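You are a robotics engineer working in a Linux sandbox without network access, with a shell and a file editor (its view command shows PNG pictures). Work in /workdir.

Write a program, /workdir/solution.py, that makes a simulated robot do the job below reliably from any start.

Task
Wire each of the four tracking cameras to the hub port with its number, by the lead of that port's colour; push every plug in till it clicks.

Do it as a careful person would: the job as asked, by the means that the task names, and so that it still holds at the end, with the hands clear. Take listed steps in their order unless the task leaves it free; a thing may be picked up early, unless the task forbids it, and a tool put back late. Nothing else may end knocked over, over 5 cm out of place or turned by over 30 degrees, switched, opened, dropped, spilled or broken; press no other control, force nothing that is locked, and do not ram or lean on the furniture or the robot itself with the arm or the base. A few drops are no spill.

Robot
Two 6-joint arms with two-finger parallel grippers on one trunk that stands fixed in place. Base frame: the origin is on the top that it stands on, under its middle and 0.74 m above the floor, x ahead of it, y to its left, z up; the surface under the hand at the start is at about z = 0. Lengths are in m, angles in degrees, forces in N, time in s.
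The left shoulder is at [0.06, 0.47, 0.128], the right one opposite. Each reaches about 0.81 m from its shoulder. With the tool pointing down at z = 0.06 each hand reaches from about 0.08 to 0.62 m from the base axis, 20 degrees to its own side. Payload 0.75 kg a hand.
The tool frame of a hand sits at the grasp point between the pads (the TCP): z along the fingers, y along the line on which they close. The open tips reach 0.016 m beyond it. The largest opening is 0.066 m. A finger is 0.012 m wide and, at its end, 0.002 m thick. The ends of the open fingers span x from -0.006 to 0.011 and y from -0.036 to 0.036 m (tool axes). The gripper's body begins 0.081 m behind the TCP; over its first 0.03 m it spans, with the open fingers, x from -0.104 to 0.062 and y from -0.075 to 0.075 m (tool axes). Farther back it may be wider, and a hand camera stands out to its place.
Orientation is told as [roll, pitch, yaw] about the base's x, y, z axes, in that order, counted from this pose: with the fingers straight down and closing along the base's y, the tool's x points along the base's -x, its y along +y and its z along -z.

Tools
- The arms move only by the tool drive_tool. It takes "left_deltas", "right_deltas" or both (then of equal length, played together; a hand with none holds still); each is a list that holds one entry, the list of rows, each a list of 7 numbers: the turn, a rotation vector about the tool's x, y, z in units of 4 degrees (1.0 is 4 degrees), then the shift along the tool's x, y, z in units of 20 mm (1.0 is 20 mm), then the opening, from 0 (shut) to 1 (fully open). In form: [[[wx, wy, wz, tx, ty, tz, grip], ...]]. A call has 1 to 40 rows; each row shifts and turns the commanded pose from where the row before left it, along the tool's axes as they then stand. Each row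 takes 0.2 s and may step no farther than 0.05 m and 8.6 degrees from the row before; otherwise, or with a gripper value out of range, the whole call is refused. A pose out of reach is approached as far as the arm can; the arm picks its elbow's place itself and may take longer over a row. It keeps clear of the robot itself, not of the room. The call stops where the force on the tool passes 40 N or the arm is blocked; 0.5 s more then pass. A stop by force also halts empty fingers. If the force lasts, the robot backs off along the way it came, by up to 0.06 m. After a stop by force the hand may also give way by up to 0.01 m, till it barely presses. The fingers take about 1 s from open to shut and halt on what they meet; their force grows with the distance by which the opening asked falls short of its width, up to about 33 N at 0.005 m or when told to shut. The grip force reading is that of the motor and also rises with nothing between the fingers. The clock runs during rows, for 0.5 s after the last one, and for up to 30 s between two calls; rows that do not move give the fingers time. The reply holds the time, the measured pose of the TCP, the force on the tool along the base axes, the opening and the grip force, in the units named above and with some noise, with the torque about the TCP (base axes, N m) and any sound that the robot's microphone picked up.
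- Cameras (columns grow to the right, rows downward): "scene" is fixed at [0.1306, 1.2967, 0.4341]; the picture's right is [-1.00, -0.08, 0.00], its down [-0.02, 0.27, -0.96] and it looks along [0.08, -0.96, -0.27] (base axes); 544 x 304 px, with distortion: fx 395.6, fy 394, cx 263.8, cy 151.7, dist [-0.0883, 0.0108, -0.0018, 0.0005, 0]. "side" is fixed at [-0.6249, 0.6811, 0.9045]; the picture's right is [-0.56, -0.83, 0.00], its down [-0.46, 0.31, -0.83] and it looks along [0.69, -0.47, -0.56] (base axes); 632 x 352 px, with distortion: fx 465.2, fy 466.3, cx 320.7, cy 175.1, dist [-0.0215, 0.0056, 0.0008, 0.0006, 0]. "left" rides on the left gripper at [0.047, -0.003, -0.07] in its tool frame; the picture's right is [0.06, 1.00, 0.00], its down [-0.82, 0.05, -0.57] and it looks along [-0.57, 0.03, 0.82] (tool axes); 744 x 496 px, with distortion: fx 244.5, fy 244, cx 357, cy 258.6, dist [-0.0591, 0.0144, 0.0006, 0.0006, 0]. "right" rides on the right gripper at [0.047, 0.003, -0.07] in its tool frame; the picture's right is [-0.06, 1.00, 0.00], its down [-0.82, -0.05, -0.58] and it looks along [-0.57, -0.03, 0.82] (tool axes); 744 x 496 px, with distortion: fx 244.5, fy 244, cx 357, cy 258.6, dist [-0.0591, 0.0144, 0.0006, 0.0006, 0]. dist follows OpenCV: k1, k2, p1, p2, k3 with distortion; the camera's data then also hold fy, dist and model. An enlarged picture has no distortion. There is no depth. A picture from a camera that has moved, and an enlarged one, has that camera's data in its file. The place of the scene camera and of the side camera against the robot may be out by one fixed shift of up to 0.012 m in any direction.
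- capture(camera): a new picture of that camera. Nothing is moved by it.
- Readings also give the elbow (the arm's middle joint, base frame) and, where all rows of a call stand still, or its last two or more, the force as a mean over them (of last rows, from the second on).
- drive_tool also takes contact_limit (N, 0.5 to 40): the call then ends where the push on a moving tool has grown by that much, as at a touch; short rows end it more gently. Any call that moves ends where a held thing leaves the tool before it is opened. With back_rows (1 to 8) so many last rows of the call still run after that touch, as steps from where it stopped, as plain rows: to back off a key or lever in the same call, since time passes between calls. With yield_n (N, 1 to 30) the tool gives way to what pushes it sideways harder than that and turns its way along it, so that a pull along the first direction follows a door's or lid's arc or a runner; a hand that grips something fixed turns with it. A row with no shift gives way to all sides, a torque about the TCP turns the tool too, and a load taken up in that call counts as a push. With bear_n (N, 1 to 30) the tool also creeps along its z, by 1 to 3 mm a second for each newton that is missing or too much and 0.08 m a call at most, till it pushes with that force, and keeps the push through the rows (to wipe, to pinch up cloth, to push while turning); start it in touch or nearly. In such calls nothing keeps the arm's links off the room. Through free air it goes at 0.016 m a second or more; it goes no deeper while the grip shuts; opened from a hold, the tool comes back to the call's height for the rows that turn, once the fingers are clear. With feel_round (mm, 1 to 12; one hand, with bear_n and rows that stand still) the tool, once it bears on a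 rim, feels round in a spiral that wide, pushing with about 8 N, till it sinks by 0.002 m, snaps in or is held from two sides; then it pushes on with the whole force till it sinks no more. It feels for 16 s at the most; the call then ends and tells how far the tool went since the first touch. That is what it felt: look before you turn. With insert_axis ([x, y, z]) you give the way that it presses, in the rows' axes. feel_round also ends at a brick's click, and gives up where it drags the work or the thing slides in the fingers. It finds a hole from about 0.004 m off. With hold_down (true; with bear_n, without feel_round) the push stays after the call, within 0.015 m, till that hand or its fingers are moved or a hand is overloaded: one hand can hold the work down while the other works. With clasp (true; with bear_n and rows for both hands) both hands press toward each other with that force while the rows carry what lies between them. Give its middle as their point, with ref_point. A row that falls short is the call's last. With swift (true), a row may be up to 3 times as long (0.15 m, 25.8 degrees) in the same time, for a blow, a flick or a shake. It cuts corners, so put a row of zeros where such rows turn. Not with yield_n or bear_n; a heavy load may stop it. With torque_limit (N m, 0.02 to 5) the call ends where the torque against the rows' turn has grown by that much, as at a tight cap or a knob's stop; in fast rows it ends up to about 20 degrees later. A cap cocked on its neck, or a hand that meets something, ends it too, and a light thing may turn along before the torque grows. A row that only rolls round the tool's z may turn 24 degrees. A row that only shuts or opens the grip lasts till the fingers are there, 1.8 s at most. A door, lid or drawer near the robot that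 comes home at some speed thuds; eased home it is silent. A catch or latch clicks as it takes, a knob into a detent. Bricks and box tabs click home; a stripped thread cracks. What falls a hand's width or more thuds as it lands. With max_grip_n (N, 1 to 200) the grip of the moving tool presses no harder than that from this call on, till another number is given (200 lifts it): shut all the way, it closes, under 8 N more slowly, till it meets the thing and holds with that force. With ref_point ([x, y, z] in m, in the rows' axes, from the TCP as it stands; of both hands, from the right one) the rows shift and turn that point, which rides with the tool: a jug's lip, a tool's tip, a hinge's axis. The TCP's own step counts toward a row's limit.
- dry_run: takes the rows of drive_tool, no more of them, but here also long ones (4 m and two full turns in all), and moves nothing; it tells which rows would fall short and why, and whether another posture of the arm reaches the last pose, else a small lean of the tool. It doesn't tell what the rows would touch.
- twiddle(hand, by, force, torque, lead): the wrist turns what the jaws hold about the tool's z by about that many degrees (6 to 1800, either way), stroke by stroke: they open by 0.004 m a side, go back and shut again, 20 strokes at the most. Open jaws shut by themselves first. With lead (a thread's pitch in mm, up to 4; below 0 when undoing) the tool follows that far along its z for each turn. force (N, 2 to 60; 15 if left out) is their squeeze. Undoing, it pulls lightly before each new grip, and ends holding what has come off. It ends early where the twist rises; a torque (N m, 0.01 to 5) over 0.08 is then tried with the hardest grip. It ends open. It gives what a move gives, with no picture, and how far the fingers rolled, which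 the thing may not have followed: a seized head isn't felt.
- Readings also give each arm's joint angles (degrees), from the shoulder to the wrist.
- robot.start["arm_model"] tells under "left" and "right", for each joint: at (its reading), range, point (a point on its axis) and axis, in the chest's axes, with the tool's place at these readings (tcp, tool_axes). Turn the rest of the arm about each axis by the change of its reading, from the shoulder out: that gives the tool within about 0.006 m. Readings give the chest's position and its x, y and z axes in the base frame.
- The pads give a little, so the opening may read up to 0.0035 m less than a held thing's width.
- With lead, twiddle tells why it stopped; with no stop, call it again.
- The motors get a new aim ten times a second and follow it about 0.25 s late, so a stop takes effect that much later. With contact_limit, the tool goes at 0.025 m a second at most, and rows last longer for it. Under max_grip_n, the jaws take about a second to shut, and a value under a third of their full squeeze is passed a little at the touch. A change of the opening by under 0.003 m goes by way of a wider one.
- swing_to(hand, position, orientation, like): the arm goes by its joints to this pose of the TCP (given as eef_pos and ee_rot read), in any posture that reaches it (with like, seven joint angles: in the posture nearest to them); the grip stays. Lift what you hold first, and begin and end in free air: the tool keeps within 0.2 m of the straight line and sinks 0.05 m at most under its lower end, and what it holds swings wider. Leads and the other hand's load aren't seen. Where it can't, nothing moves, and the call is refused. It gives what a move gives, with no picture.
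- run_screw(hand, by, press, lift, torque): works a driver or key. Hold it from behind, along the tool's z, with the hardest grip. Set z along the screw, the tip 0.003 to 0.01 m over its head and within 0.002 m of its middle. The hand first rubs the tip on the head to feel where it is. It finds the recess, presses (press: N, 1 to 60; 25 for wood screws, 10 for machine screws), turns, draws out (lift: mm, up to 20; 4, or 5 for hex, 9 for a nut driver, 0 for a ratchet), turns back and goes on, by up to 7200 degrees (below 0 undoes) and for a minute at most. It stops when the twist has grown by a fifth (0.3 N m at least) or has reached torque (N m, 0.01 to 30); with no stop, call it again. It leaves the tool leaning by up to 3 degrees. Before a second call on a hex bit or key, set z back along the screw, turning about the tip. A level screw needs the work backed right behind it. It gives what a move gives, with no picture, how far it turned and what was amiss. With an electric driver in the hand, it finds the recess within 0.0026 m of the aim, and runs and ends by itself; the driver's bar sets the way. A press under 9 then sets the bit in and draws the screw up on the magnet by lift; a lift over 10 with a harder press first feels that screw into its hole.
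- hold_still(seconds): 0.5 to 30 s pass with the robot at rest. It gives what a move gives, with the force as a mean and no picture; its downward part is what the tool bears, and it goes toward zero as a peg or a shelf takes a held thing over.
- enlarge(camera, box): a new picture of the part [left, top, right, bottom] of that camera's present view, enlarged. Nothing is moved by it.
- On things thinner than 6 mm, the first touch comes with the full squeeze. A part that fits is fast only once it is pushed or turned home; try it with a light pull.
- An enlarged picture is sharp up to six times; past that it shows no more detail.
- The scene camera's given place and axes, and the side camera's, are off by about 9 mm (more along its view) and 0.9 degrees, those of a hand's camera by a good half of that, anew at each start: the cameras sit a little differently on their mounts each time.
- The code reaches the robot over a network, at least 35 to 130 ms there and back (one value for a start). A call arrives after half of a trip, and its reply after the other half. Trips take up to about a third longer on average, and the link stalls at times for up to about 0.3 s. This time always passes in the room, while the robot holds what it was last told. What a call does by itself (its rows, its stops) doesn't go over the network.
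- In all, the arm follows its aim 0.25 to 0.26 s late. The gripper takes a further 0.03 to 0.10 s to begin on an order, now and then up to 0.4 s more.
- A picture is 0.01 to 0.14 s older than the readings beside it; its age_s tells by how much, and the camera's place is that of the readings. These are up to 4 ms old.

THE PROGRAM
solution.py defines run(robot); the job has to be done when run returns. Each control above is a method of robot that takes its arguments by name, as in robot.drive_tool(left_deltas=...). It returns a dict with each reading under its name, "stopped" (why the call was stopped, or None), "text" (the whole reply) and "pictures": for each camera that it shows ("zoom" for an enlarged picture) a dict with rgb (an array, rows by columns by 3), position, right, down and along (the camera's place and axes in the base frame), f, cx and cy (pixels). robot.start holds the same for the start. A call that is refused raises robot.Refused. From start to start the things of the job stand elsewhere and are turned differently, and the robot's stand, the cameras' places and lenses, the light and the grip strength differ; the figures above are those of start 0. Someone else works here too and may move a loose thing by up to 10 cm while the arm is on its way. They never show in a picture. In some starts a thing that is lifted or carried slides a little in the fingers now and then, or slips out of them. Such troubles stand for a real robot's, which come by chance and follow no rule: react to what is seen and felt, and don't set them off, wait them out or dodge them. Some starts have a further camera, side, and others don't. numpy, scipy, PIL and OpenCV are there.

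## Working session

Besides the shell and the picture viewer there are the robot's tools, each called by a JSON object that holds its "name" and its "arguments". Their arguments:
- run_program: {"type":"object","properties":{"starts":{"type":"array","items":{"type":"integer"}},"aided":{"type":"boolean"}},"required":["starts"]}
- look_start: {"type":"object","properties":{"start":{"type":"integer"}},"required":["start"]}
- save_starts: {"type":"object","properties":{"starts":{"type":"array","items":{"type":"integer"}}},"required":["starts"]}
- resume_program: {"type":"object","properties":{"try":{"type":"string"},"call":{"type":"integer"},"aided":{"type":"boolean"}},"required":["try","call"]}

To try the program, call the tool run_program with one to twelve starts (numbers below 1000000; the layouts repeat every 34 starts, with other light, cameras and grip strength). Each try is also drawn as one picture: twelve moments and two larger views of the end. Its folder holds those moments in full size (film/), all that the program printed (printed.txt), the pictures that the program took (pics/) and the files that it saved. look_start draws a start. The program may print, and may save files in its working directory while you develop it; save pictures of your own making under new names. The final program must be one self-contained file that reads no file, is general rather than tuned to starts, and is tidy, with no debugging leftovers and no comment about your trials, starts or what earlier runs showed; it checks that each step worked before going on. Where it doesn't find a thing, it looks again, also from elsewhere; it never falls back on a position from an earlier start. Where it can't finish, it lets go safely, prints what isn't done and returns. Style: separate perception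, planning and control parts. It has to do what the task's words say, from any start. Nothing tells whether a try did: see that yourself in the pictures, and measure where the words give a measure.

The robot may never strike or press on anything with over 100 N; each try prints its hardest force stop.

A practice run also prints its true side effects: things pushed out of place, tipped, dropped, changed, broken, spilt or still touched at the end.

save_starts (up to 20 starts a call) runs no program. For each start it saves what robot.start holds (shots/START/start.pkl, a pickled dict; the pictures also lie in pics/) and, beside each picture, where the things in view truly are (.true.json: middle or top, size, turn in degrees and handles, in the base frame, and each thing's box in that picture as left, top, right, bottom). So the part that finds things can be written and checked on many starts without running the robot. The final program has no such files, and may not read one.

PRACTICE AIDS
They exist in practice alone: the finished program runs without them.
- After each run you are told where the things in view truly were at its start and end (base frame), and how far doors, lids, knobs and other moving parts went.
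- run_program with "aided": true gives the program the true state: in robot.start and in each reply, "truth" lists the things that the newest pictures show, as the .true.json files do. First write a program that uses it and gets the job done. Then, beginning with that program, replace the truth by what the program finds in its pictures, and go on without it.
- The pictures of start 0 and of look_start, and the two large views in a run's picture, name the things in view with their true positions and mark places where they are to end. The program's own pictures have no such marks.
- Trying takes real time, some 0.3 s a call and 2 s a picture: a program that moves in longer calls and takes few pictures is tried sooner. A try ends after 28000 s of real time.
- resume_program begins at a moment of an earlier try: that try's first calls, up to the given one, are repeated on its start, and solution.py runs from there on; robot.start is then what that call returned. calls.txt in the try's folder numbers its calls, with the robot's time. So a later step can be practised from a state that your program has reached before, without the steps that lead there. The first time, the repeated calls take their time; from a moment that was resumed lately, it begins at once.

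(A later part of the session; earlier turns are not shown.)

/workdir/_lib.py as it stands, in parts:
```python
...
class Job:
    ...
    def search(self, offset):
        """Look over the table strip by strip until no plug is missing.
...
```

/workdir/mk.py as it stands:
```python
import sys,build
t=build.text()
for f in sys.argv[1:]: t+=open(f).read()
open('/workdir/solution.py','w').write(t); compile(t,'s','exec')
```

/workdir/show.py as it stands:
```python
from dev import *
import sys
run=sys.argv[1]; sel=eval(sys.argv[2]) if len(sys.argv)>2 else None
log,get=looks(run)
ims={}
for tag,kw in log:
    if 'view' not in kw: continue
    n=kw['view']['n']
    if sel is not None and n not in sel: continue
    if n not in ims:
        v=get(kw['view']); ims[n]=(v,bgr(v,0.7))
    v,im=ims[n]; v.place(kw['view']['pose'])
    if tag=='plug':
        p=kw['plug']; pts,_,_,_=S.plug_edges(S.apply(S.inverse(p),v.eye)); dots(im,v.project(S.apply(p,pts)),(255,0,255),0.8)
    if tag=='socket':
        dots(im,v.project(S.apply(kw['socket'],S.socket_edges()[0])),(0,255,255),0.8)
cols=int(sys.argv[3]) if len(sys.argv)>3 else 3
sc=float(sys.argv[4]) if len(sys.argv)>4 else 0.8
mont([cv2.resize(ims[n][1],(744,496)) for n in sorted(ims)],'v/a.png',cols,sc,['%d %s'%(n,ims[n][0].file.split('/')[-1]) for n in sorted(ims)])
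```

{"name": "run_program", "arguments": {"starts": [94,74,93,83,85,76]}}

```text
start 94: the program ran to its end; ended at 593 s after 463 calls; force stops 0; side effects: none; picture: runs/037_start94/film.png
truly, at the start (base frame, m): blue lead middle [0.091, -0.017, 0.003]; blue plug middle [0.104, 0.304, 0.008], turned -2.0 degrees; blue plug middle [0.078, -0.339, 0.008], turned 178.0 degrees; red lead middle [0.211, 0.177, 0.003]; red plug middle [0.23, 0.498, 0.008], turned -3.0 degrees; red plug middle [0.194, -0.144, 0.008], turned 177.0 degrees; green lead middle [0.31, -0.041, 0.003]; green plug middle [0.325, 0.28, 0.008], turned -3.0 degrees; green plug middle [0.297, -0.362, 0.008], turned 177.0 degrees; yellow lead middle [0.268, 0.068, 0.003]; yellow plug middle [0.289, 0.389, 0.008], turned -4.0 degrees; yellow plug middle [0.245, -0.252, 0.008], turned 176.0 degrees
truly, at the end (base frame, m): blue lead middle [0.218, -0.02, 0.015]; blue plug middle [0.361, -0.005, 0.034], turned -92.0 degrees; blue plug middle [0.361, -0.145, 0.034], turned -90.0 degrees; red lead middle [0.212, 0.199, 0.018]; red plug middle [0.361, 0.285, 0.034], turned -91.0 degrees; red plug middle [0.361, 0.145, 0.035], turned -89.0 degrees; green lead middle [0.22, 0.226, 0.013]; green plug middle [0.361, 0.415, 0.034], turned -90.0 degrees; green plug middle [0.361, 0.045, 0.035], turned -91.0 degrees; yellow lead middle [0.221, -0.082, 0.012]; yellow plug middle [0.361, 0.095, 0.034], turned -91.0 degrees; yellow plug middle [0.361, -0.275, 0.034], turned -90.0 degrees
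{'search': 2, 'take': 17, 'down': 4, 'touch': 2, 'in': 8, 'badhold': 1, 'out': 3, 'pull': 1, 'letgo': 1}

start 74: the program ran to its end; ended at 665 s after 497 calls; force stops 0; side effects: none; picture: runs/037_start74/film.png
truly, at the start (base frame, m): blue lead middle [0.252, -0.047, 0.003]; blue plug middle [0.24, 0.274, 0.008], turned 2.0 degrees; blue plug middle [0.264, -0.368, 0.008], turned -178.0 degrees; red lead middle [0.379, 0.22, 0.004]; red plug middle [0.407, 0.54, 0.008], turned -5.0 degrees; red plug middle [0.38, -0.097, 0.008], turned -172.0 degrees; green lead middle [0.343, -0.036, 0.003]; green plug middle [0.341, 0.282, 0.008], turned -4.0 degrees; green plug middle [0.352, -0.356, 0.008], turned -178.0 degrees; yellow lead middle [0.408, 0.101, 0.003]; yellow plug middle [0.447, 0.421, 0.008], turned -7.0 degrees; yellow plug middle [0.366, -0.217, 0.008], turned 169.0 degrees
truly, at the end (base frame, m): blue lead middle [0.297, -0.078, 0.014]; blue plug middle [0.461, -0.005, 0.034], turned -90.0 degrees; blue plug middle [0.461, -0.145, 0.034], turned -90.0 degrees; red lead middle [0.395, 0.162, 0.016]; red plug middle [0.462, 0.285, 0.034], turned -90.0 degrees; red plug middle [0.461, 0.145, 0.034], turned -90.0 degrees; green lead middle [0.319, 0.22, 0.013]; green plug middle [0.461, 0.415, 0.034], turned -90.0 degrees; green plug middle [0.461, 0.045, 0.035], turned -91.0 degrees; yellow lead middle [0.319, -0.087, 0.011]; yellow plug middle [0.461, 0.095, 0.034], turned -90.0 degrees; yellow plug middle [0.461, -0.275, 0.034], turned -90.0 degrees
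{'search': 1, 'take': 20, 'down': 5, 'in': 8, 'touch': 3, 'letgo': 1}

start 93: the program ran to its end; ended at 491 s after 402 calls; force stops 2, the hardest at 40 N; side effects: none; picture: runs/037_start93/film.png
truly, at the start (base frame, m): blue lead middle [0.196, 0.054, 0.003]; blue plug middle [0.171, 0.375, 0.008], turned 5.0 degrees; blue plug middle [0.221, -0.266, 0.008], turned -175.0 degrees; red lead middle [0.244, 0.177, 0.003]; red plug middle [0.193, 0.495, 0.008], turned 9.0 degrees; red plug middle [0.298, -0.139, 0.008], turned -171.0 degrees; green lead middle [0.384, 0.215, 0.003]; green plug middle [0.343, 0.533, 0.008], turned 7.0 degrees; green plug middle [0.439, -0.101, 0.008], turned -179.0 degrees; yellow lead middle [0.403, 0.067, 0.004]; yellow plug middle [0.413, 0.382, 0.008], turned 8.0 degrees; yellow plug middle [0.369, -0.249, 0.008], turned 176.0 degrees
truly, at the end (base frame, m): blue lead middle [0.298, -0.058, 0.015]; blue plug middle [0.461, -0.005, 0.034], turned -90.0 degrees; blue plug middle [0.461, -0.145, 0.035], turned -90.0 degrees; red lead middle [0.299, 0.215, 0.014]; red plug middle [0.461, 0.285, 0.034], turned -90.0 degrees; red plug middle [0.461, 0.145, 0.035], turned -89.0 degrees; green lead middle [0.32, 0.228, 0.012]; green plug middle [0.461, 0.415, 0.034], turned -90.0 degrees; green plug middle [0.461, 0.045, 0.034], turned -90.0 degrees; yellow lead middle [0.318, -0.086, 0.013]; yellow plug middle [0.461, 0.095, 0.034], turned -90.0 degrees; yellow plug middle [0.461, -0.275, 0.034], turned -90.0 degrees
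{'search': 1, 'take': 13, 'covered': 1, 'down': 2, 'forcestop': 2, 'in': 8, 'pull': 1, 'touch': 1, 'letgo': 1}

start 83: the program ran to its end; ended at 674 s after 512 calls; force stops 0; side effects: none; picture: runs/037_start83/film.png
truly, at the start (base frame, m): blue lead middle [0.26, -0.052, 0.003]; blue plug middle [0.289, 0.261, 0.008], turned -17.0 degrees; blue plug middle [0.242, -0.368, 0.008], turned 173.0 degrees; red lead middle [0.327, 0.147, 0.003]; red plug middle [0.35, 0.466, 0.008], turned -4.0 degrees; red plug middle [0.301, -0.168, 0.008], turned -177.0 degrees; green lead middle [0.358, 0.043, 0.004]; green plug middle [0.266, 0.336, 0.008], turned 5.0 degrees; green plug middle [0.382, -0.266, 0.008], turned 170.0 degrees; yellow lead middle [0.294, 0.024, 0.005]; yellow plug middle [0.317, 0.34, 0.008], turned 5.0 degrees; yellow plug middle [0.333, -0.281, 0.008], turned -149.0 degrees
truly, at the end (base frame, m): blue lead middle [0.269, -0.069, 0.017]; blue plug middle [0.411, -0.055, 0.034], turned -91.0 degrees; blue plug middle [0.411, -0.195, 0.034], turned -89.0 degrees; red lead middle [0.271, 0.141, 0.015]; red plug middle [0.411, 0.236, 0.034], turned -92.0 degrees; red plug middle [0.411, 0.094, 0.034], turned -88.0 degrees; green lead middle [0.27, 0.176, 0.012]; green plug middle [0.411, 0.365, 0.034], turned -90.0 degrees; green plug middle [0.411, -0.005, 0.034], turned -90.0 degrees; yellow lead middle [0.271, -0.138, 0.011]; yellow plug middle [0.411, 0.045, 0.034], turned -91.0 degrees; yellow plug middle [0.411, -0.325, 0.034], turned -90.0 degrees
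{'search': 2, 'take': 20, 'in': 8, 'badhold': 2, 'down': 5, 'gripfail': 2, 'short': 1, 'covered': 3, 'touch': 3, 'pull': 2, 'letgo': 1}

start 85: the program ran to its end; ended at 596 s after 452 calls; force stops 1, the hardest at 40 N; side effects: none; picture: runs/037_start85/film.png
truly, at the start (base frame, m): blue lead middle [0.183, -0.035, 0.003]; blue plug middle [0.217, 0.285, 0.008], turned -6.0 degrees; blue plug middle [0.148, -0.355, 0.008], turned 174.0 degrees; red lead middle [0.304, 0.088, 0.003]; red plug middle [0.258, 0.406, 0.008], turned 8.0 degrees; red plug middle [0.352, -0.23, 0.008], turned -172.0 degrees; green lead middle [0.443, 0.101, 0.003]; green plug middle [0.47, 0.421, 0.008], turned -5.0 degrees; green plug middle [0.419, -0.22, 0.008], turned 175.0 degrees; yellow lead middle [0.392, -0.148, 0.003]; yellow plug middle [0.429, 0.171, 0.008], turned -7.0 degrees; yellow plug middle [0.354, -0.467, 0.008], turned 173.0 degrees
truly, at the end (base frame, m): blue lead middle [0.3, -0.15, 0.015]; blue plug middle [0.461, -0.105, 0.034], turned -90.0 degrees; blue plug middle [0.461, -0.245, 0.034], turned -90.0 degrees; red lead middle [0.365, 0.154, 0.015]; red plug middle [0.461, 0.185, 0.035], turned -91.0 degrees; red plug middle [0.461, 0.045, 0.034], turned -90.0 degrees; green lead middle [0.338, 0.102, 0.013]; green plug middle [0.461, 0.315, 0.034], turned -89.0 degrees; green plug middle [0.461, -0.055, 0.034], turned -90.0 degrees; yellow lead middle [0.318, -0.184, 0.013]; yellow plug middle [0.461, -0.005, 0.034], turned -90.0 degrees; yellow plug middle [0.462, -0.375, 0.034], turned -90.0 degrees
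{'search': 1, 'take': 22, 'down': 5, 'closefail': 1, 'in': 8, 'badhold': 1, 'touch': 1, 'forcestop': 1, 'letgo': 1}

start 76: the program ran to its end; ended at 678 s after 506 calls; force stops 1, the hardest at 40 N; side effects: none; picture: runs/037_start76/film.png
truly, at the start (base frame, m): blue lead middle [0.183, 0.092, 0.003]; blue plug middle [0.207, 0.412, 0.008], turned -4.0 degrees; blue plug middle [0.158, -0.229, 0.008], turned 176.0 degrees; red lead middle [0.396, 0.16, 0.003]; red plug middle [0.38, 0.482, 0.008], turned 3.0 degrees; red plug middle [0.416, -0.16, 0.008], turned -177.0 degrees; green lead middle [0.445, -0.05, 0.003]; green plug middle [0.431, 0.271, 0.008], turned 7.0 degrees; green plug middle [0.453, -0.372, 0.008], turned -178.0 degrees; yellow lead middle [0.417, 0.027, 0.003]; yellow plug middle [0.411, 0.349, 0.008], turned 1.0 degrees; yellow plug middle [0.424, -0.294, 0.008], turned -180.0 degrees
truly, at the end (base frame, m): blue lead middle [0.297, -0.128, 0.014]; blue plug middle [0.461, -0.055, 0.034], turned -90.0 degrees; blue plug middle [0.461, -0.195, 0.034], turned -90.0 degrees; red lead middle [0.409, 0.106, 0.015]; red plug middle [0.461, 0.235, 0.034], turned 90.0 degrees; red plug middle [0.461, 0.095, 0.034], turned -90.0 degrees; green lead middle [0.416, 0.139, 0.026]; green plug middle [0.461, 0.365, 0.034], turned -90.0 degrees; green plug middle [0.461, -0.005, 0.034], turned -90.0 degrees; yellow lead middle [0.324, -0.138, 0.011]; yellow plug middle [0.461, 0.045, 0.034], turned -91.0 degrees; yellow plug middle [0.461, -0.325, 0.034], turned -90.0 degrees
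{'search': 1, 'take': 25, 'down': 7, 'touch': 2, 'forcestop': 1, 'in': 8, 'gripfail': 1, 'letgo': 1}
```

```bash
cd /workdir && for s in 93 85 76; do echo == $s; grep -n -B5 -A3 -E 'passed its limit|blocked' runs/037_start$s/trace.txt | cut -c1-190; done; grep -c handover runs/037_*/trace.txt; grep -A3 handover runs/037_start76/trace.txt | cut -c1-150 | head -30
```

```text
== 93
46-  108 c71    msock #24 [0.0, 0.3, 0.0]
47-  108 c71    sight True off [-16.0, -0.5, 3.9] sock [477.8, 45.4, 36.0] [2, 2, -2] held [-1.0, 0.2, 14.0] [179, -25, -179]
48-  114 c78    enter True 7 [-5.3, -0.4, 0.7] [-2.5, 0.4, 0.1] [1.3, -0.6, -0.2] [1.5, -0.5, -0.6] [4.3, 0.0, -1.8]
49-  117 c79      ! left the left tool went since the first touch: [0.007, -0.0002, 0.0] | stopped in row 2 (left hand): it sank and bears again, or is held from two sides; the commanded pos
50-  117 c79    bear 16 0 [1.9, 0.3, -1.7] spare 37
51:  120 c80      ! left the left tool went since the first touch: [0.0021, -0.0007, -0.0007] | heard: snap | stopped in row 2 (left hand): the force on the tool passed its limit at 40 N 
52-  120 c80    bear 22 1 [3.7, -4.3, 0.8] spare 26
53-  120 c80    home True [13.4, 0.2, -3.6]
54-  122 c83    sockets #25 []
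--
215-  398 c330   msock #88 [-0.0, 0.9, -0.7]
216-  398 c330   sight True off [-34.9, -0.7, 2.2] sock [478.2, -4.6, 37.6] [2, 2, -2] held [3.2, 0.2, 13.2] [-179, -36, 179]
217-  399 c332   msock #89 [0.0, 0.5, -0.1]
218-  399 c332   sight True off [-15.5, -0.1, -0.2] sock [478.2, -4.1, 37.5] [2, 2, -2] held [3.2, 0.2, 13.2] [-179, -36, 179]
219-  408 c342   enter True 10 [-4.3, -0.4, 3.6] [-1.3, -2.0, 5.4] [-0.4, 0.2, -0.1] [3.0, 0.6, -1.2] [4.2, 0.5, -1.2]
220:  412 c343     ! left the left tool went since the first touch: [0.0091, -0.0005, -0.0014] | heard: snap | stopped in row 2 (left hand): the force on the tool passed its limit at 40 N 
221-  412 c343   bear 16 6 [5.3, -9.7, 2.7] spare 17
222-  412 c343   home True [13.8, -0.6, -3.5]
223-  415 c346   sockets #90 []
== 85
270-  512 c383   msock #108 [0.6, -0.6, 1.0]
271-  512 c383   sight True off [-33.8, 0.1, 0.4] sock [472.5, 43.4, 32.8] [-2, 2, 0] held [5.0, 0.2, 16.0] [180, -24, 179]
272-  514 c385   msock #109 [0.6, 0.0, 0.2]
273-  514 c385   sight True off [-17.1, 0.7, 0.7] sock [473.2, 43.4, 33.0] [-2, 2, 0] held [5.0, 0.2, 16.0] [180, -24, 179]
274-  520 c392   enter True 7 [-5.7, -0.5, 0.6] [-1.3, 1.0, 0.6] [1.2, 0.6, -0.6] [2.6, -0.9, -0.4] [4.1, -0.9, -0.5]
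275:  524 c393     ! left the left tool went since the first touch: [0.0087, 0.0, -0.0002] | heard: snap | stopped in row 2 (left hand): the force on the tool passed its limit at 40 N 
276-  524 c393   bear 16 3 [6.9, -10.6, 3.6] spare 33
277-  524 c393   home True [13.7, -1.6, -1.3]
278-  527 c396   sockets #110 []
== 76
64-  140 c103   msock #30 [0.5, -0.9, -0.3]
65-  140 c103   sight True off [-36.1, 0.8, 7.2] sock [478.4, -2.8, 36.3] [-2, 0, 2] held [4.0, -0.1, 12.9] [180, -35, -179]
66-  142 c105   msock #31 [0.0, -0.2, -0.3]
67-  142 c105   sight True off [-17.6, 2.3, -1.2] sock [478.4, -3.0, 36.0] [-2, 0, 2] held [4.0, -0.1, 12.9] [180, -35, -179]
68-  148 c112   enter True 7 [-6.0, 0.5, 1.8] [-1.7, 0.3, 1.2] [1.0, -0.7, 1.2] [2.1, 0.2, 0.8] [4.9, -0.7, -1.1]
69:  152 c113     ! right the right tool went since the first touch: [0.0096, 0.0001, -0.0018] | heard: snap | stopped in row 2 (right hand): the force on the tool passed its limit at 40 N 
70-  152 c113   bear 16 1 [6.5, 10.3, 3.0] spare 23
71-  152 c113   home True [15.1, -0.7, -3.5]
72-  154 c116   sockets #32 []
runs/037_start74/trace.txt:0
runs/037_start76/trace.txt:1
runs/037_start83/trace.txt:0
runs/037_start85/trace.txt:1
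runs/037_start93/trace.txt:0
runs/037_start94/trace.txt:0
  304 c236  handover None
  304 c236  shift ('left', 'grasp(90,40,0)', '[260.0, 0.0, 0.6] [0, 0, 46]')
  304 c236  take left grasp(90,40,0) clear 40
  309 c238   loose #66 [('g', 1.0, 285, 190, 141)]
```

```bash
cd /workdir && python3 - <<'EOF'
import glob,re,os
for f in sorted(glob.glob('runs/*/trace.txt')):
    out=[]
    for l in open(f):
        m=re.search(r'c(\d+)\s+TASK (\w+) socket y (-?\d+) plug \[([^\]]*)\] \[(-?\d+), (-?\d+), (-?\d+)\]',l)
        if m and 50<abs(int(m[5]))<130:
            p=[float(v) for v in m[4].split(',')]
            out.append('c%s %s%s(%d,%d,h%s)'%(m[1],m[2][0],m[3],p[0],p[1],m[7]))
    if out: print(f.split('/')[1],len(out),' '.join(out[:3]))
EOF
```

```text
014_start0 8 c277 b-3(102,347,h98) c290 g45(263,34,h-21) c345 b-3(93,349,h99)
014_start1 1 c281 g-41(215,-211,h-112)
014_start19 3 c446 g-1(232,-158,h-94) c531 g-1(184,25,h-6) c717 g-1(154,-1,h19)
014_start3 1 c513 b9(-5,342,h93)
018_start3 4 c403 g421(137,265,h138) c425 g421(177,179,h123) c443 y104(207,254,h113)
021_start6 26 c185 r144(262,104,h-21) c191 r144(262,102,h-20) c366 r144(172,97,h-46)
021_start8 13 c251 r91(299,98,h45) c254 r91(299,102,h46) c269 r91(293,100,h47)
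023_start6 2 c25 r141(257,104,h-20) c45 r141(272,1,h-1)
024_start6 2 c16 r141(263,103,h-21) c36 r141(259,10,h-11)
025_start17 1 c60 g309(333,402,h103)
029_start25 2 c607 r288(305,479,h84) c609 r288(300,469,h84)
029_start6 7 c175 r144(312,-101,h-102) c195 r144(193,19,h-157) c217 r144(222,-47,h-124)
031_start24 1 c163 b-58(283,215,h115)
033_start40 3 c174 r145(320,-100,h-101) c194 r145(193,22,h-157) c216 r145(252,-13,h-66)
033_start49 5 c418 b-67(281,103,h32) c421 b-67(281,103,h32) c423 b-67(281,103,h32)
033_start51 1 c632 r40(419,78,h35)
033_start60 18 c402 y-275(146,-214,h-167) c414 y-275(153,-195,h-164) c416 y-275(163,-250,h-144)
035_start60 8 c22 y-275(154,-15,h-144) c28 y-275(154,-15,h-144) c58 y-275(165,-22,h-142)
036_start60 2 c22 y-275(154,-14,h-145) c27 y-275(154,-14,h-145)
037_start76 1 c236 g350(298,189,h141)
037_start85 1 c57 g307(328,413,h104)
```

```bash
cd /workdir && ls shots | tr '\n' ' '; for r in 033_start40:194 021_start8:251 021_start6:185; do run=${r%:*}; c=${r#*:}; echo == $run; grep -E 'TASK|home True' runs/$run/trace.txt | awk -v c=$c '{n=substr($2,2)+0; if(n<=c+2) print}' | awk '/home True/{print prev} {prev=$0} END{print prev}' | cut -c1-110; done
```

```text
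0 1 10 11 12 13 14 15 16 17 18 19 2 20 21 22 23 24 25 26 27 28 29 3 30 31 32 33 34 35 4 49 5 51 59 6 60 7 8 9 == 033_start40
   84 c52  TASK yellow socket y 96 plug [312.0, 308.0, 6.6] [0, 0, 81] gap 163 tries 1 
  164 c108 TASK yellow socket y -274 plug [356.0, -404.0, 7.5] [0, 0, -144] gap 109 tries 4 
  210 c140 TASK red socket y 283 plug [413.4, 540.5, 7.5] [0, 0, 84] gap 64 tries 0 
  282 c194 TASK red socket y 145 plug [193.4, 22.5, 6.3] [-88, 1, -157] gap 277 tries 3 
== 021_start8
  124 c93  TASK yellow socket y -328 plug [360.0, -160.0, 6.4] [0, 0, -85] gap 116 tries 1 
  163 c124 TASK yellow socket y 41 plug [403.5, 237.5, 5.3] [2, -1, 71] gap 62 tries 1 
  197 c153 TASK green socket y 361 plug [312.5, 182.3, 7.0] [0, 1, 129] gap 155 tries 2 
  244 c185 TASK green socket y -7 plug [315.7, -194.5, 7.5] [0, 0, -76] gap 161 tries 3 
  348 c251 TASK red socket y 91 plug [299.5, 98.7, 12.6] [107, -3, 45] gap 170 tries 2 
== 021_start6
   78 c52  TASK yellow socket y 95 plug [312.0, 308.0, 7.1] [0, 0, 82] gap 161 tries 1 
  147 c103 TASK yellow socket y -273 plug [364.0, -404.0, 7.5] [0, 0, -144] gap 100 tries 3 
  187 c131 TASK red socket y 283 plug [413.8, 540.4, 7.5] [0, 0, 84] gap 62 tries 0 
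  258 c185 TASK red socket y 144 plug [262.8, 104.5, 10.4] [122, -1, -21] gap 207 tries 3 
```

{"name": "save_starts", "arguments": {"starts": [40]}}

```text
shots/40: start.pkl, pics/000_scene.true.json, pics/000_right.true.json, pics/000_left.true.json, pics/000_side.true.json
```

```bash
cd /workdir && python3 mkres.py 033_start40 y0,y1,r1 r 8 >/dev/null; sed -n '186,198p' runs/033_start40/calls.txt | cut -c1-100; sed -n '246,254p' runs/021_start8/calls.txt | cut -c1-100
```

```text
186 270.6 s capture
187 271.9 s drive_tool
188 272.7 s drive_tool
189 273.5 s drive_tool
190 275.1 s drive_tool
191 276.1 s drive_tool
192 277.3 s drive_tool
193 282.4 s drive_tool
194 282.7 s capture
195 288.4 s drive_tool
196 293.6 s drive_tool
197 293.7 s capture
198 296.1 s drive_tool
246 342.4 s drive_tool
247 343.7 s drive_tool
248 344.6 s drive_tool
249 345.8 s drive_tool
250 348.0 s drive_tool
251 348.0 s capture
252 352.1 s drive_tool
253 358.1 s drive_tool
254 358.2 s capture
```

{"name": "resume_program", "arguments": {"try": "033_start40", "call": 193}}

```text
start 40: the program ran to its end; ended at 399 s after 66 calls; force stops 0; side effects: none; picture: runs/039_start40/film.png
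truly, at the start (base frame, m): blue lead middle [0.252, -0.047, 0.003]; blue plug middle [0.24, 0.274, 0.008], turned 2.0 degrees; blue plug middle [0.264, -0.368, 0.008], turned -178.0 degrees; red lead middle [0.379, 0.22, 0.004]; red plug middle [0.407, 0.54, 0.008], turned -5.0 degrees; red plug middle [0.38, -0.097, 0.008], turned -172.0 degrees; green lead middle [0.343, -0.036, 0.003]; green plug middle [0.341, 0.282, 0.008], turned -4.0 degrees; green plug middle [0.352, -0.356, 0.008], turned -178.0 degrees; yellow lead middle [0.408, 0.101, 0.003]; yellow plug middle [0.447, 0.421, 0.008], turned -7.0 degrees; yellow plug middle [0.366, -0.217, 0.008], turned 169.0 degrees
truly, at the end (base frame, m): blue lead middle [0.249, -0.048, 0.003]; blue plug middle [0.24, 0.273, 0.008], turned -1.0 degrees; blue plug middle [0.264, -0.368, 0.008], turned -178.0 degrees; red lead middle [0.364, 0.161, 0.023]; red plug middle [0.461, 0.285, 0.034], turned -90.0 degrees; red plug middle [0.461, 0.145, 0.035], turned -89.0 degrees; green lead middle [0.314, -0.042, 0.003]; green plug middle [0.34, 0.277, 0.008], turned -2.0 degrees; green plug middle [0.346, -0.354, 0.008], turned -162.0 degrees; yellow lead middle [0.317, -0.087, 0.016]; yellow plug middle [0.461, 0.095, 0.034], turned -90.0 degrees; yellow plug middle [0.461, -0.275, 0.034], turned -90.0 degrees
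Not done: the green lead has 0 of its 2 plugs in.
Not done: the blue lead has 0 of its 2 plugs in.
{'search': 1, 'take': 2, 'handed': 1, 'in': 1, 'letgo': 1}
```

```bash
cd /workdir && grep -E 'TASK|handover|shift|take|offered|shut|HANDED|held #|home|!' runs/039_start40/trace.txt | cut -c1-150; python3 show.py runs/039_start40 "[$(grep offered runs/039_start40/trace.txt | sed 's/.*#\([0-9]*\).*/\1/' | tr '\n' ',')]" 3 0.6; python3 mkres.py 021_start8 y0,y1,g0,g1 r 8 >/dev/null
```

```text
  296 c11  TASK red socket y 142 plug [201.0, 27.9, 7.5] [0, 0, -164] gap 270 tries 0 
  296 c11   shift ('left', 'grasp(0,25,0)', '[240.0, 60.0, 7.5] [0, 0, -110]')
  296 c11   take left grasp(0,25,0) clear 105
  304 c13  TASK red socket y 142 plug [188.6, 24.2, 1.2] [90, -3, -156] gap 282 tries 1 
  304 c13   handover ('right', 'grasp(180,15,0)', '[260.0, 40.0, 110.0] [30, 0, -150]')
  313 c16  TASK red socket y 142 plug [188.6, 24.2, 1.2] [90, -3, -156] gap 282 tries 1 
  313 c16   handover ('right', 'grasp(180,15,0)', '[260.0, 40.0, 110.0] [30, 0, -150]')
  317 c17   take right grasp(180,15,0) clear 45
  330 c26    shut 0.0138
  347 c34    offered #10 [10.8, -4.4, -6.3] [2, -1, 1]
  351 c36    offered #11 [-0.1, 0.4, 1.2] [-1, 1, -1]
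  353 c38    offered #12 [-0.3, 0.1, 0.2] [0, 0, 0]
  360 c44    shut 0.016
  376 c48    HANDED True
  379 c51    held #13 change [0.0, 0.2, -0.8] [0, 0, -1]
  393 c63      ! left the left tool went since the first touch: [0.0085, -0.0001, -0.0004] | heard: snap | stopped in row 2 (left hand): it sank and b
  393 c63    home True [13.3, 0.0, -1.7]
```

View /workdir/v/a.png

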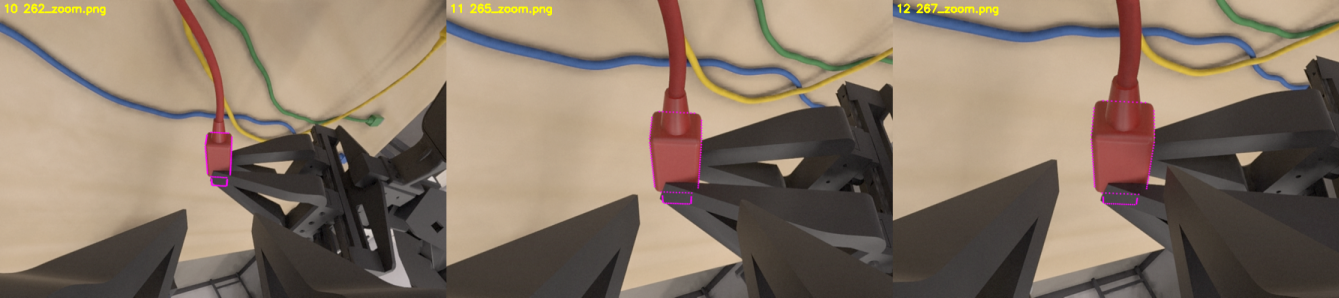

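{"name": "resume_program", "arguments": {"try": "021_start8", "call": 250}}

```text
start 8: the program ran to its end; ended at 506 s after 90 calls; force stops 2, the hardest at 40 N; side effects: none; picture: runs/040_start8/film.png
truly, at the start (base frame, m): blue lead middle [0.183, 0.092, 0.003]; blue plug middle [0.207, 0.412, 0.008], turned -4.0 degrees; blue plug middle [0.158, -0.229, 0.008], turned 176.0 degrees; red lead middle [0.396, 0.16, 0.003]; red plug middle [0.38, 0.482, 0.008], turned 3.0 degrees; red plug middle [0.416, -0.16, 0.008], turned -177.0 degrees; green lead middle [0.445, -0.05, 0.003]; green plug middle [0.431, 0.271, 0.008], turned 7.0 degrees; green plug middle [0.453, -0.372, 0.008], turned -178.0 degrees; yellow lead middle [0.417, 0.027, 0.003]; yellow plug middle [0.411, 0.349, 0.008], turned 1.0 degrees; yellow plug middle [0.424, -0.294, 0.008], turned -180.0 degrees
truly, at the end (base frame, m): blue lead middle [0.183, 0.092, 0.003]; blue plug middle [0.207, 0.412, 0.008], turned -4.0 degrees; blue plug middle [0.158, -0.229, 0.008], turned 176.0 degrees; red lead middle [0.297, 0.076, 0.012]; red plug middle [0.461, 0.235, 0.035], turned 90.0 degrees; red plug middle [0.244, 0.037, 0.013], turned -100.0 degrees; green lead middle [0.334, 0.18, 0.013]; green plug middle [0.461, 0.365, 0.034], turned -90.0 degrees; green plug middle [0.461, -0.005, 0.034], turned -90.0 degrees; yellow lead middle [0.319, -0.127, 0.013]; yellow plug middle [0.461, 0.045, 0.034], turned -91.0 degrees; yellow plug middle [0.461, -0.324, 0.034], turned -92.0 degrees
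Not done: the red lead has 1 of its 2 plugs in.
Not done: the blue lead has 0 of its 2 plugs in.
{'search': 1, 'take': 9, 'short': 1, 'down': 1, 'in': 1, 'letgo': 1}
```

```bash
cd /workdir && grep -v -E 'sight True|msock' runs/040_start8/trace.txt | cut -c1-165 | head -90
```

```text
  353 c5   calib left True [3.2, 1.8, -16.8] [0, 0, 0]
  355 c7   calib right True [4.0, -2.1, 1.6] [0, 0, 0]
  358 c9     loose #2 [('r', 1.0, 365, 525, 98), ('r', 0.94, 295, 97, 44)]
  358 c9   SEARCHED []
  358 c9   TASK red socket y 90 plug [295.3, 97.6, 7.5] [0, 0, 44] gap 177 tries 0 
  361 c11    sockets #3 [('r', 476, 90, 36)]
  361 c12  TASK red socket y 90 plug [295.3, 97.6, 7.5] [0, 0, 44] gap 177 tries 0 
  361 c12   take left grasp(0,25,0) clear 73
  364 c14    loose #5 [('r', 1.0, 301, 101, 41)]
  364 c14    lying #5 red [299.0, 99.8, 10.3] [-69, -4, 44] 0.88
  364 c14  TASK red socket y 90 plug [299.0, 99.8, 10.3] [-69, -4, 44] gap 173 tries 1 
  364 c14   handover None
  364 c14   shift ('right', 'grasp(90,40,0)', '[280.0, 20.0, 7.5] [0, 0, 44]')
  369 c15   take right grasp(90,40,0) clear 27
  375 c17    loose #6 [('r', 0.98, 303, 98, 49)]
  375 c17    lying #6 red [299.6, 103.1, 4.6] [-69, -1, 46] 0.85
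  375 c17  TASK red socket y 90 plug [299.6, 103.1, 4.6] [-69, -1, 46] gap 172 tries 2 
  375 c17   handover None
  375 c17   shift ('left', 'grasp(90,-15,0)', '[180.0, 80.0, 4.6] [0, 0, 46]')
  382 c18   take left grasp(90,-15,0) clear 70
  390 c20    loose #7 [('r', 1.0, 297, 96, 43)]
  390 c20    lying #7 red [298.1, 97.0, 12.8] [-69, 0, 44] 0.9
  392 c22    loose #8 [('r', 1.0, 298, 95, 43)]
  392 c22    lying #8 red [298.7, 95.2, 19.6] [89, -4, 44] 0.79
  396 c26    closed in True [1.2, -4.6, -1.4]
  397 c27    shut 0.0267
  400 c30      ! left stopped in row 3 (left hand): the held thing left the tool; the commanded pose is now the measured one
  400 c30      ! move short left [285.2, 102.9, 73.6] [-179, -12, -46] wanted [195.9, 64.7, 82.5] [180, 42, -44]
  400 c30  TASK red socket y 90 plug [285.2, 102.9, 7.5] [0, 0, 46] gap 187 tries 3 
  400 c30   take left grasp(0,25,0) clear 81
  410 c33    loose #10 [('r', 0.99, 295, 101, 44)]
  410 c33    lying #10 red [293.5, 99.4, 11.7] [-69, -1, 47] 0.82
  410 c33  TASK red socket y 90 plug [293.5, 99.4, 11.7] [-69, -1, 47] gap 179 tries 4 
  410 c33   handover None
  410 c33   shift ('left', 'grasp(90,-15,0)', '[240.0, 120.0, 7.5] [0, 0, 47]')
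  410 c33   take left grasp(90,-15,0) clear 76
  422 c36    loose #11 [('r', 1.0, 293, 96, 46)]
  422 c36    lying #11 red [293.6, 96.4, 19.7] [79, -4, 47] 0.86
  423 c38    loose #12 [('r', 1.0, 294, 95, 46)]
  423 c38    lying #12 red [293.1, 96.7, 13.6] [-67, 0, 47] 0.86
  427 c41    closed in True [4.1, -2.4, 1.6]
  428 c42    shut 0.027
  438 c52    set down [214.5, 162.0, 29.1] [180, 42, -43]
  438 c52  TASK red socket y 90 plug [208.0, 168.0, 7.5] [0, 0, 47] gap 264 tries 5 
  438 c52   take left grasp(0,25,0) clear 110
  449 c55    loose #15 [('r', 0.78, 229, 75, -129)]
  449 c55    lying #15 red [225.2, 75.6, 14.6] [-3, 8, -123] 0.64
  449 c55  TASK red socket y 90 plug [225.2, 75.6, 14.6] [-3, 8, -123] gap 247 tries 6 
  449 c55   take left grasp(0,25,0) clear 89
  458 c57    loose #16 [('r', 0.86, 224, 68, 57)]
  458 c57    lying #16 red [225.0, 71.7, 12.2] [-69, -8, 57] 0.75
  458 c57  TASK red socket y 231 plug [365.8, 526.0, 7.5] [0, 0, 99] gap 105 tries 0 
  465 c59    sockets #17 [('r', 476, 230, 35)]
  465 c60  TASK red socket y 231 plug [365.8, 526.0, 7.5] [0, 0, 99] gap 105 tries 0 
  465 c60   take left grasp(0,25,0) clear 30
  470 c62    loose #19 [('r', 1.0, 367, 491, 88)]
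  470 c62    lying #19 red [367.7, 492.2, 5.1] [-2, -3, 89] 0.81
  472 c64    loose #20 [('r', 1.0, 368, 490, 88)]
  472 c64    lying #20 red [369.0, 492.2, 4.8] [0, -2, 89] 0.9
  476 c67      ! left stopped in row 3 (left hand): LIMIT
  476 c67    closed in True [1.0, -2.2, 1.5]
  477 c68    shut 0.0159
  484 c73    held #22 change [1.8, 0.2, -0.6] [1, -2, 1]
  493 c84    enter True 7 [-5.8, 0.4, 1.1] [-2.5, -0.2, 0.9] [0.1, 0.9, -1.4] [3.6, -0.0, -0.5] [5.7, 0.3, -0.7]
  496 c85      ! left the left tool went since the first touch: [0.0068, -0.0001, -0.001] | heard: snap | stopped in row 2 (left hand): it sank and bears again, or i
  496 c85    bear 16 1 [1.8, -1.0, 1.9] spare 168
  496 c85    home True [14.6, -0.0, -2.5]
  498 c88    sockets #25 []
  498 c88  TASK red socket y 90 plug [225.0, 71.7, 12.2] [-69, -8, 57] gap 247 tries 7 
  498 c88   handover None
  498 c88   shift ('left', 'grasp(-90,40,0)', '[220.0, 0.0, 7.5] [0, 0, 0]')
  498 c88   take left grasp(-90,40,0) clear 80
  502 c90    loose #26 [('r', 0.99, 250, 24, 5)]
  502 c90    lying #26 red [246.1, 27.5, 16.7] [-70, -11, 16] 0.86
  506 c91  LET GO
```

```bash
cd /workdir && python3 - <<'EOF'
import glob,re,numpy as np
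v=[]
for f in sorted(glob.glob('runs/*/trace.txt')):
    for l in open(f):
        m=re.search(r'^\s*(\d+) c\d+\s+calib (\w+) (\w+) \[([^\]]*)\]',l)
        if m: v.append((np.linalg.norm(eval(m[4])),int(m[1]),m[3],f.split('/')[1],m[2]))
whole=[x for x in v if x[1]<40]
print(len(whole),[(round(a,1),c,d,e) for a,b,c,d,e in sorted(whole)[-5:]],sum(x[2]=='False' for x in whole))
EOF
rm -rf src_041; cp -r src src_041; python3 mk.py && wc -l solution.py && awk 'length>100' solution.py | wc -l; grep -n -i -E 'trace|pickle|debug|open\(' solution.py | head
```

```text
132 [(np.float64(14.8), 'True', '029_start27', 'left'), (np.float64(17.3), 'True', '021_start8', 'left'), (np.float64(17.3), 'True', '025_start8', 'left'), (np.float64(17.8), 'True', '028_start24', 'left'), (np.float64(17.8), 'True', '029_start24', 'left')] 0
2124 solution.py
0
```

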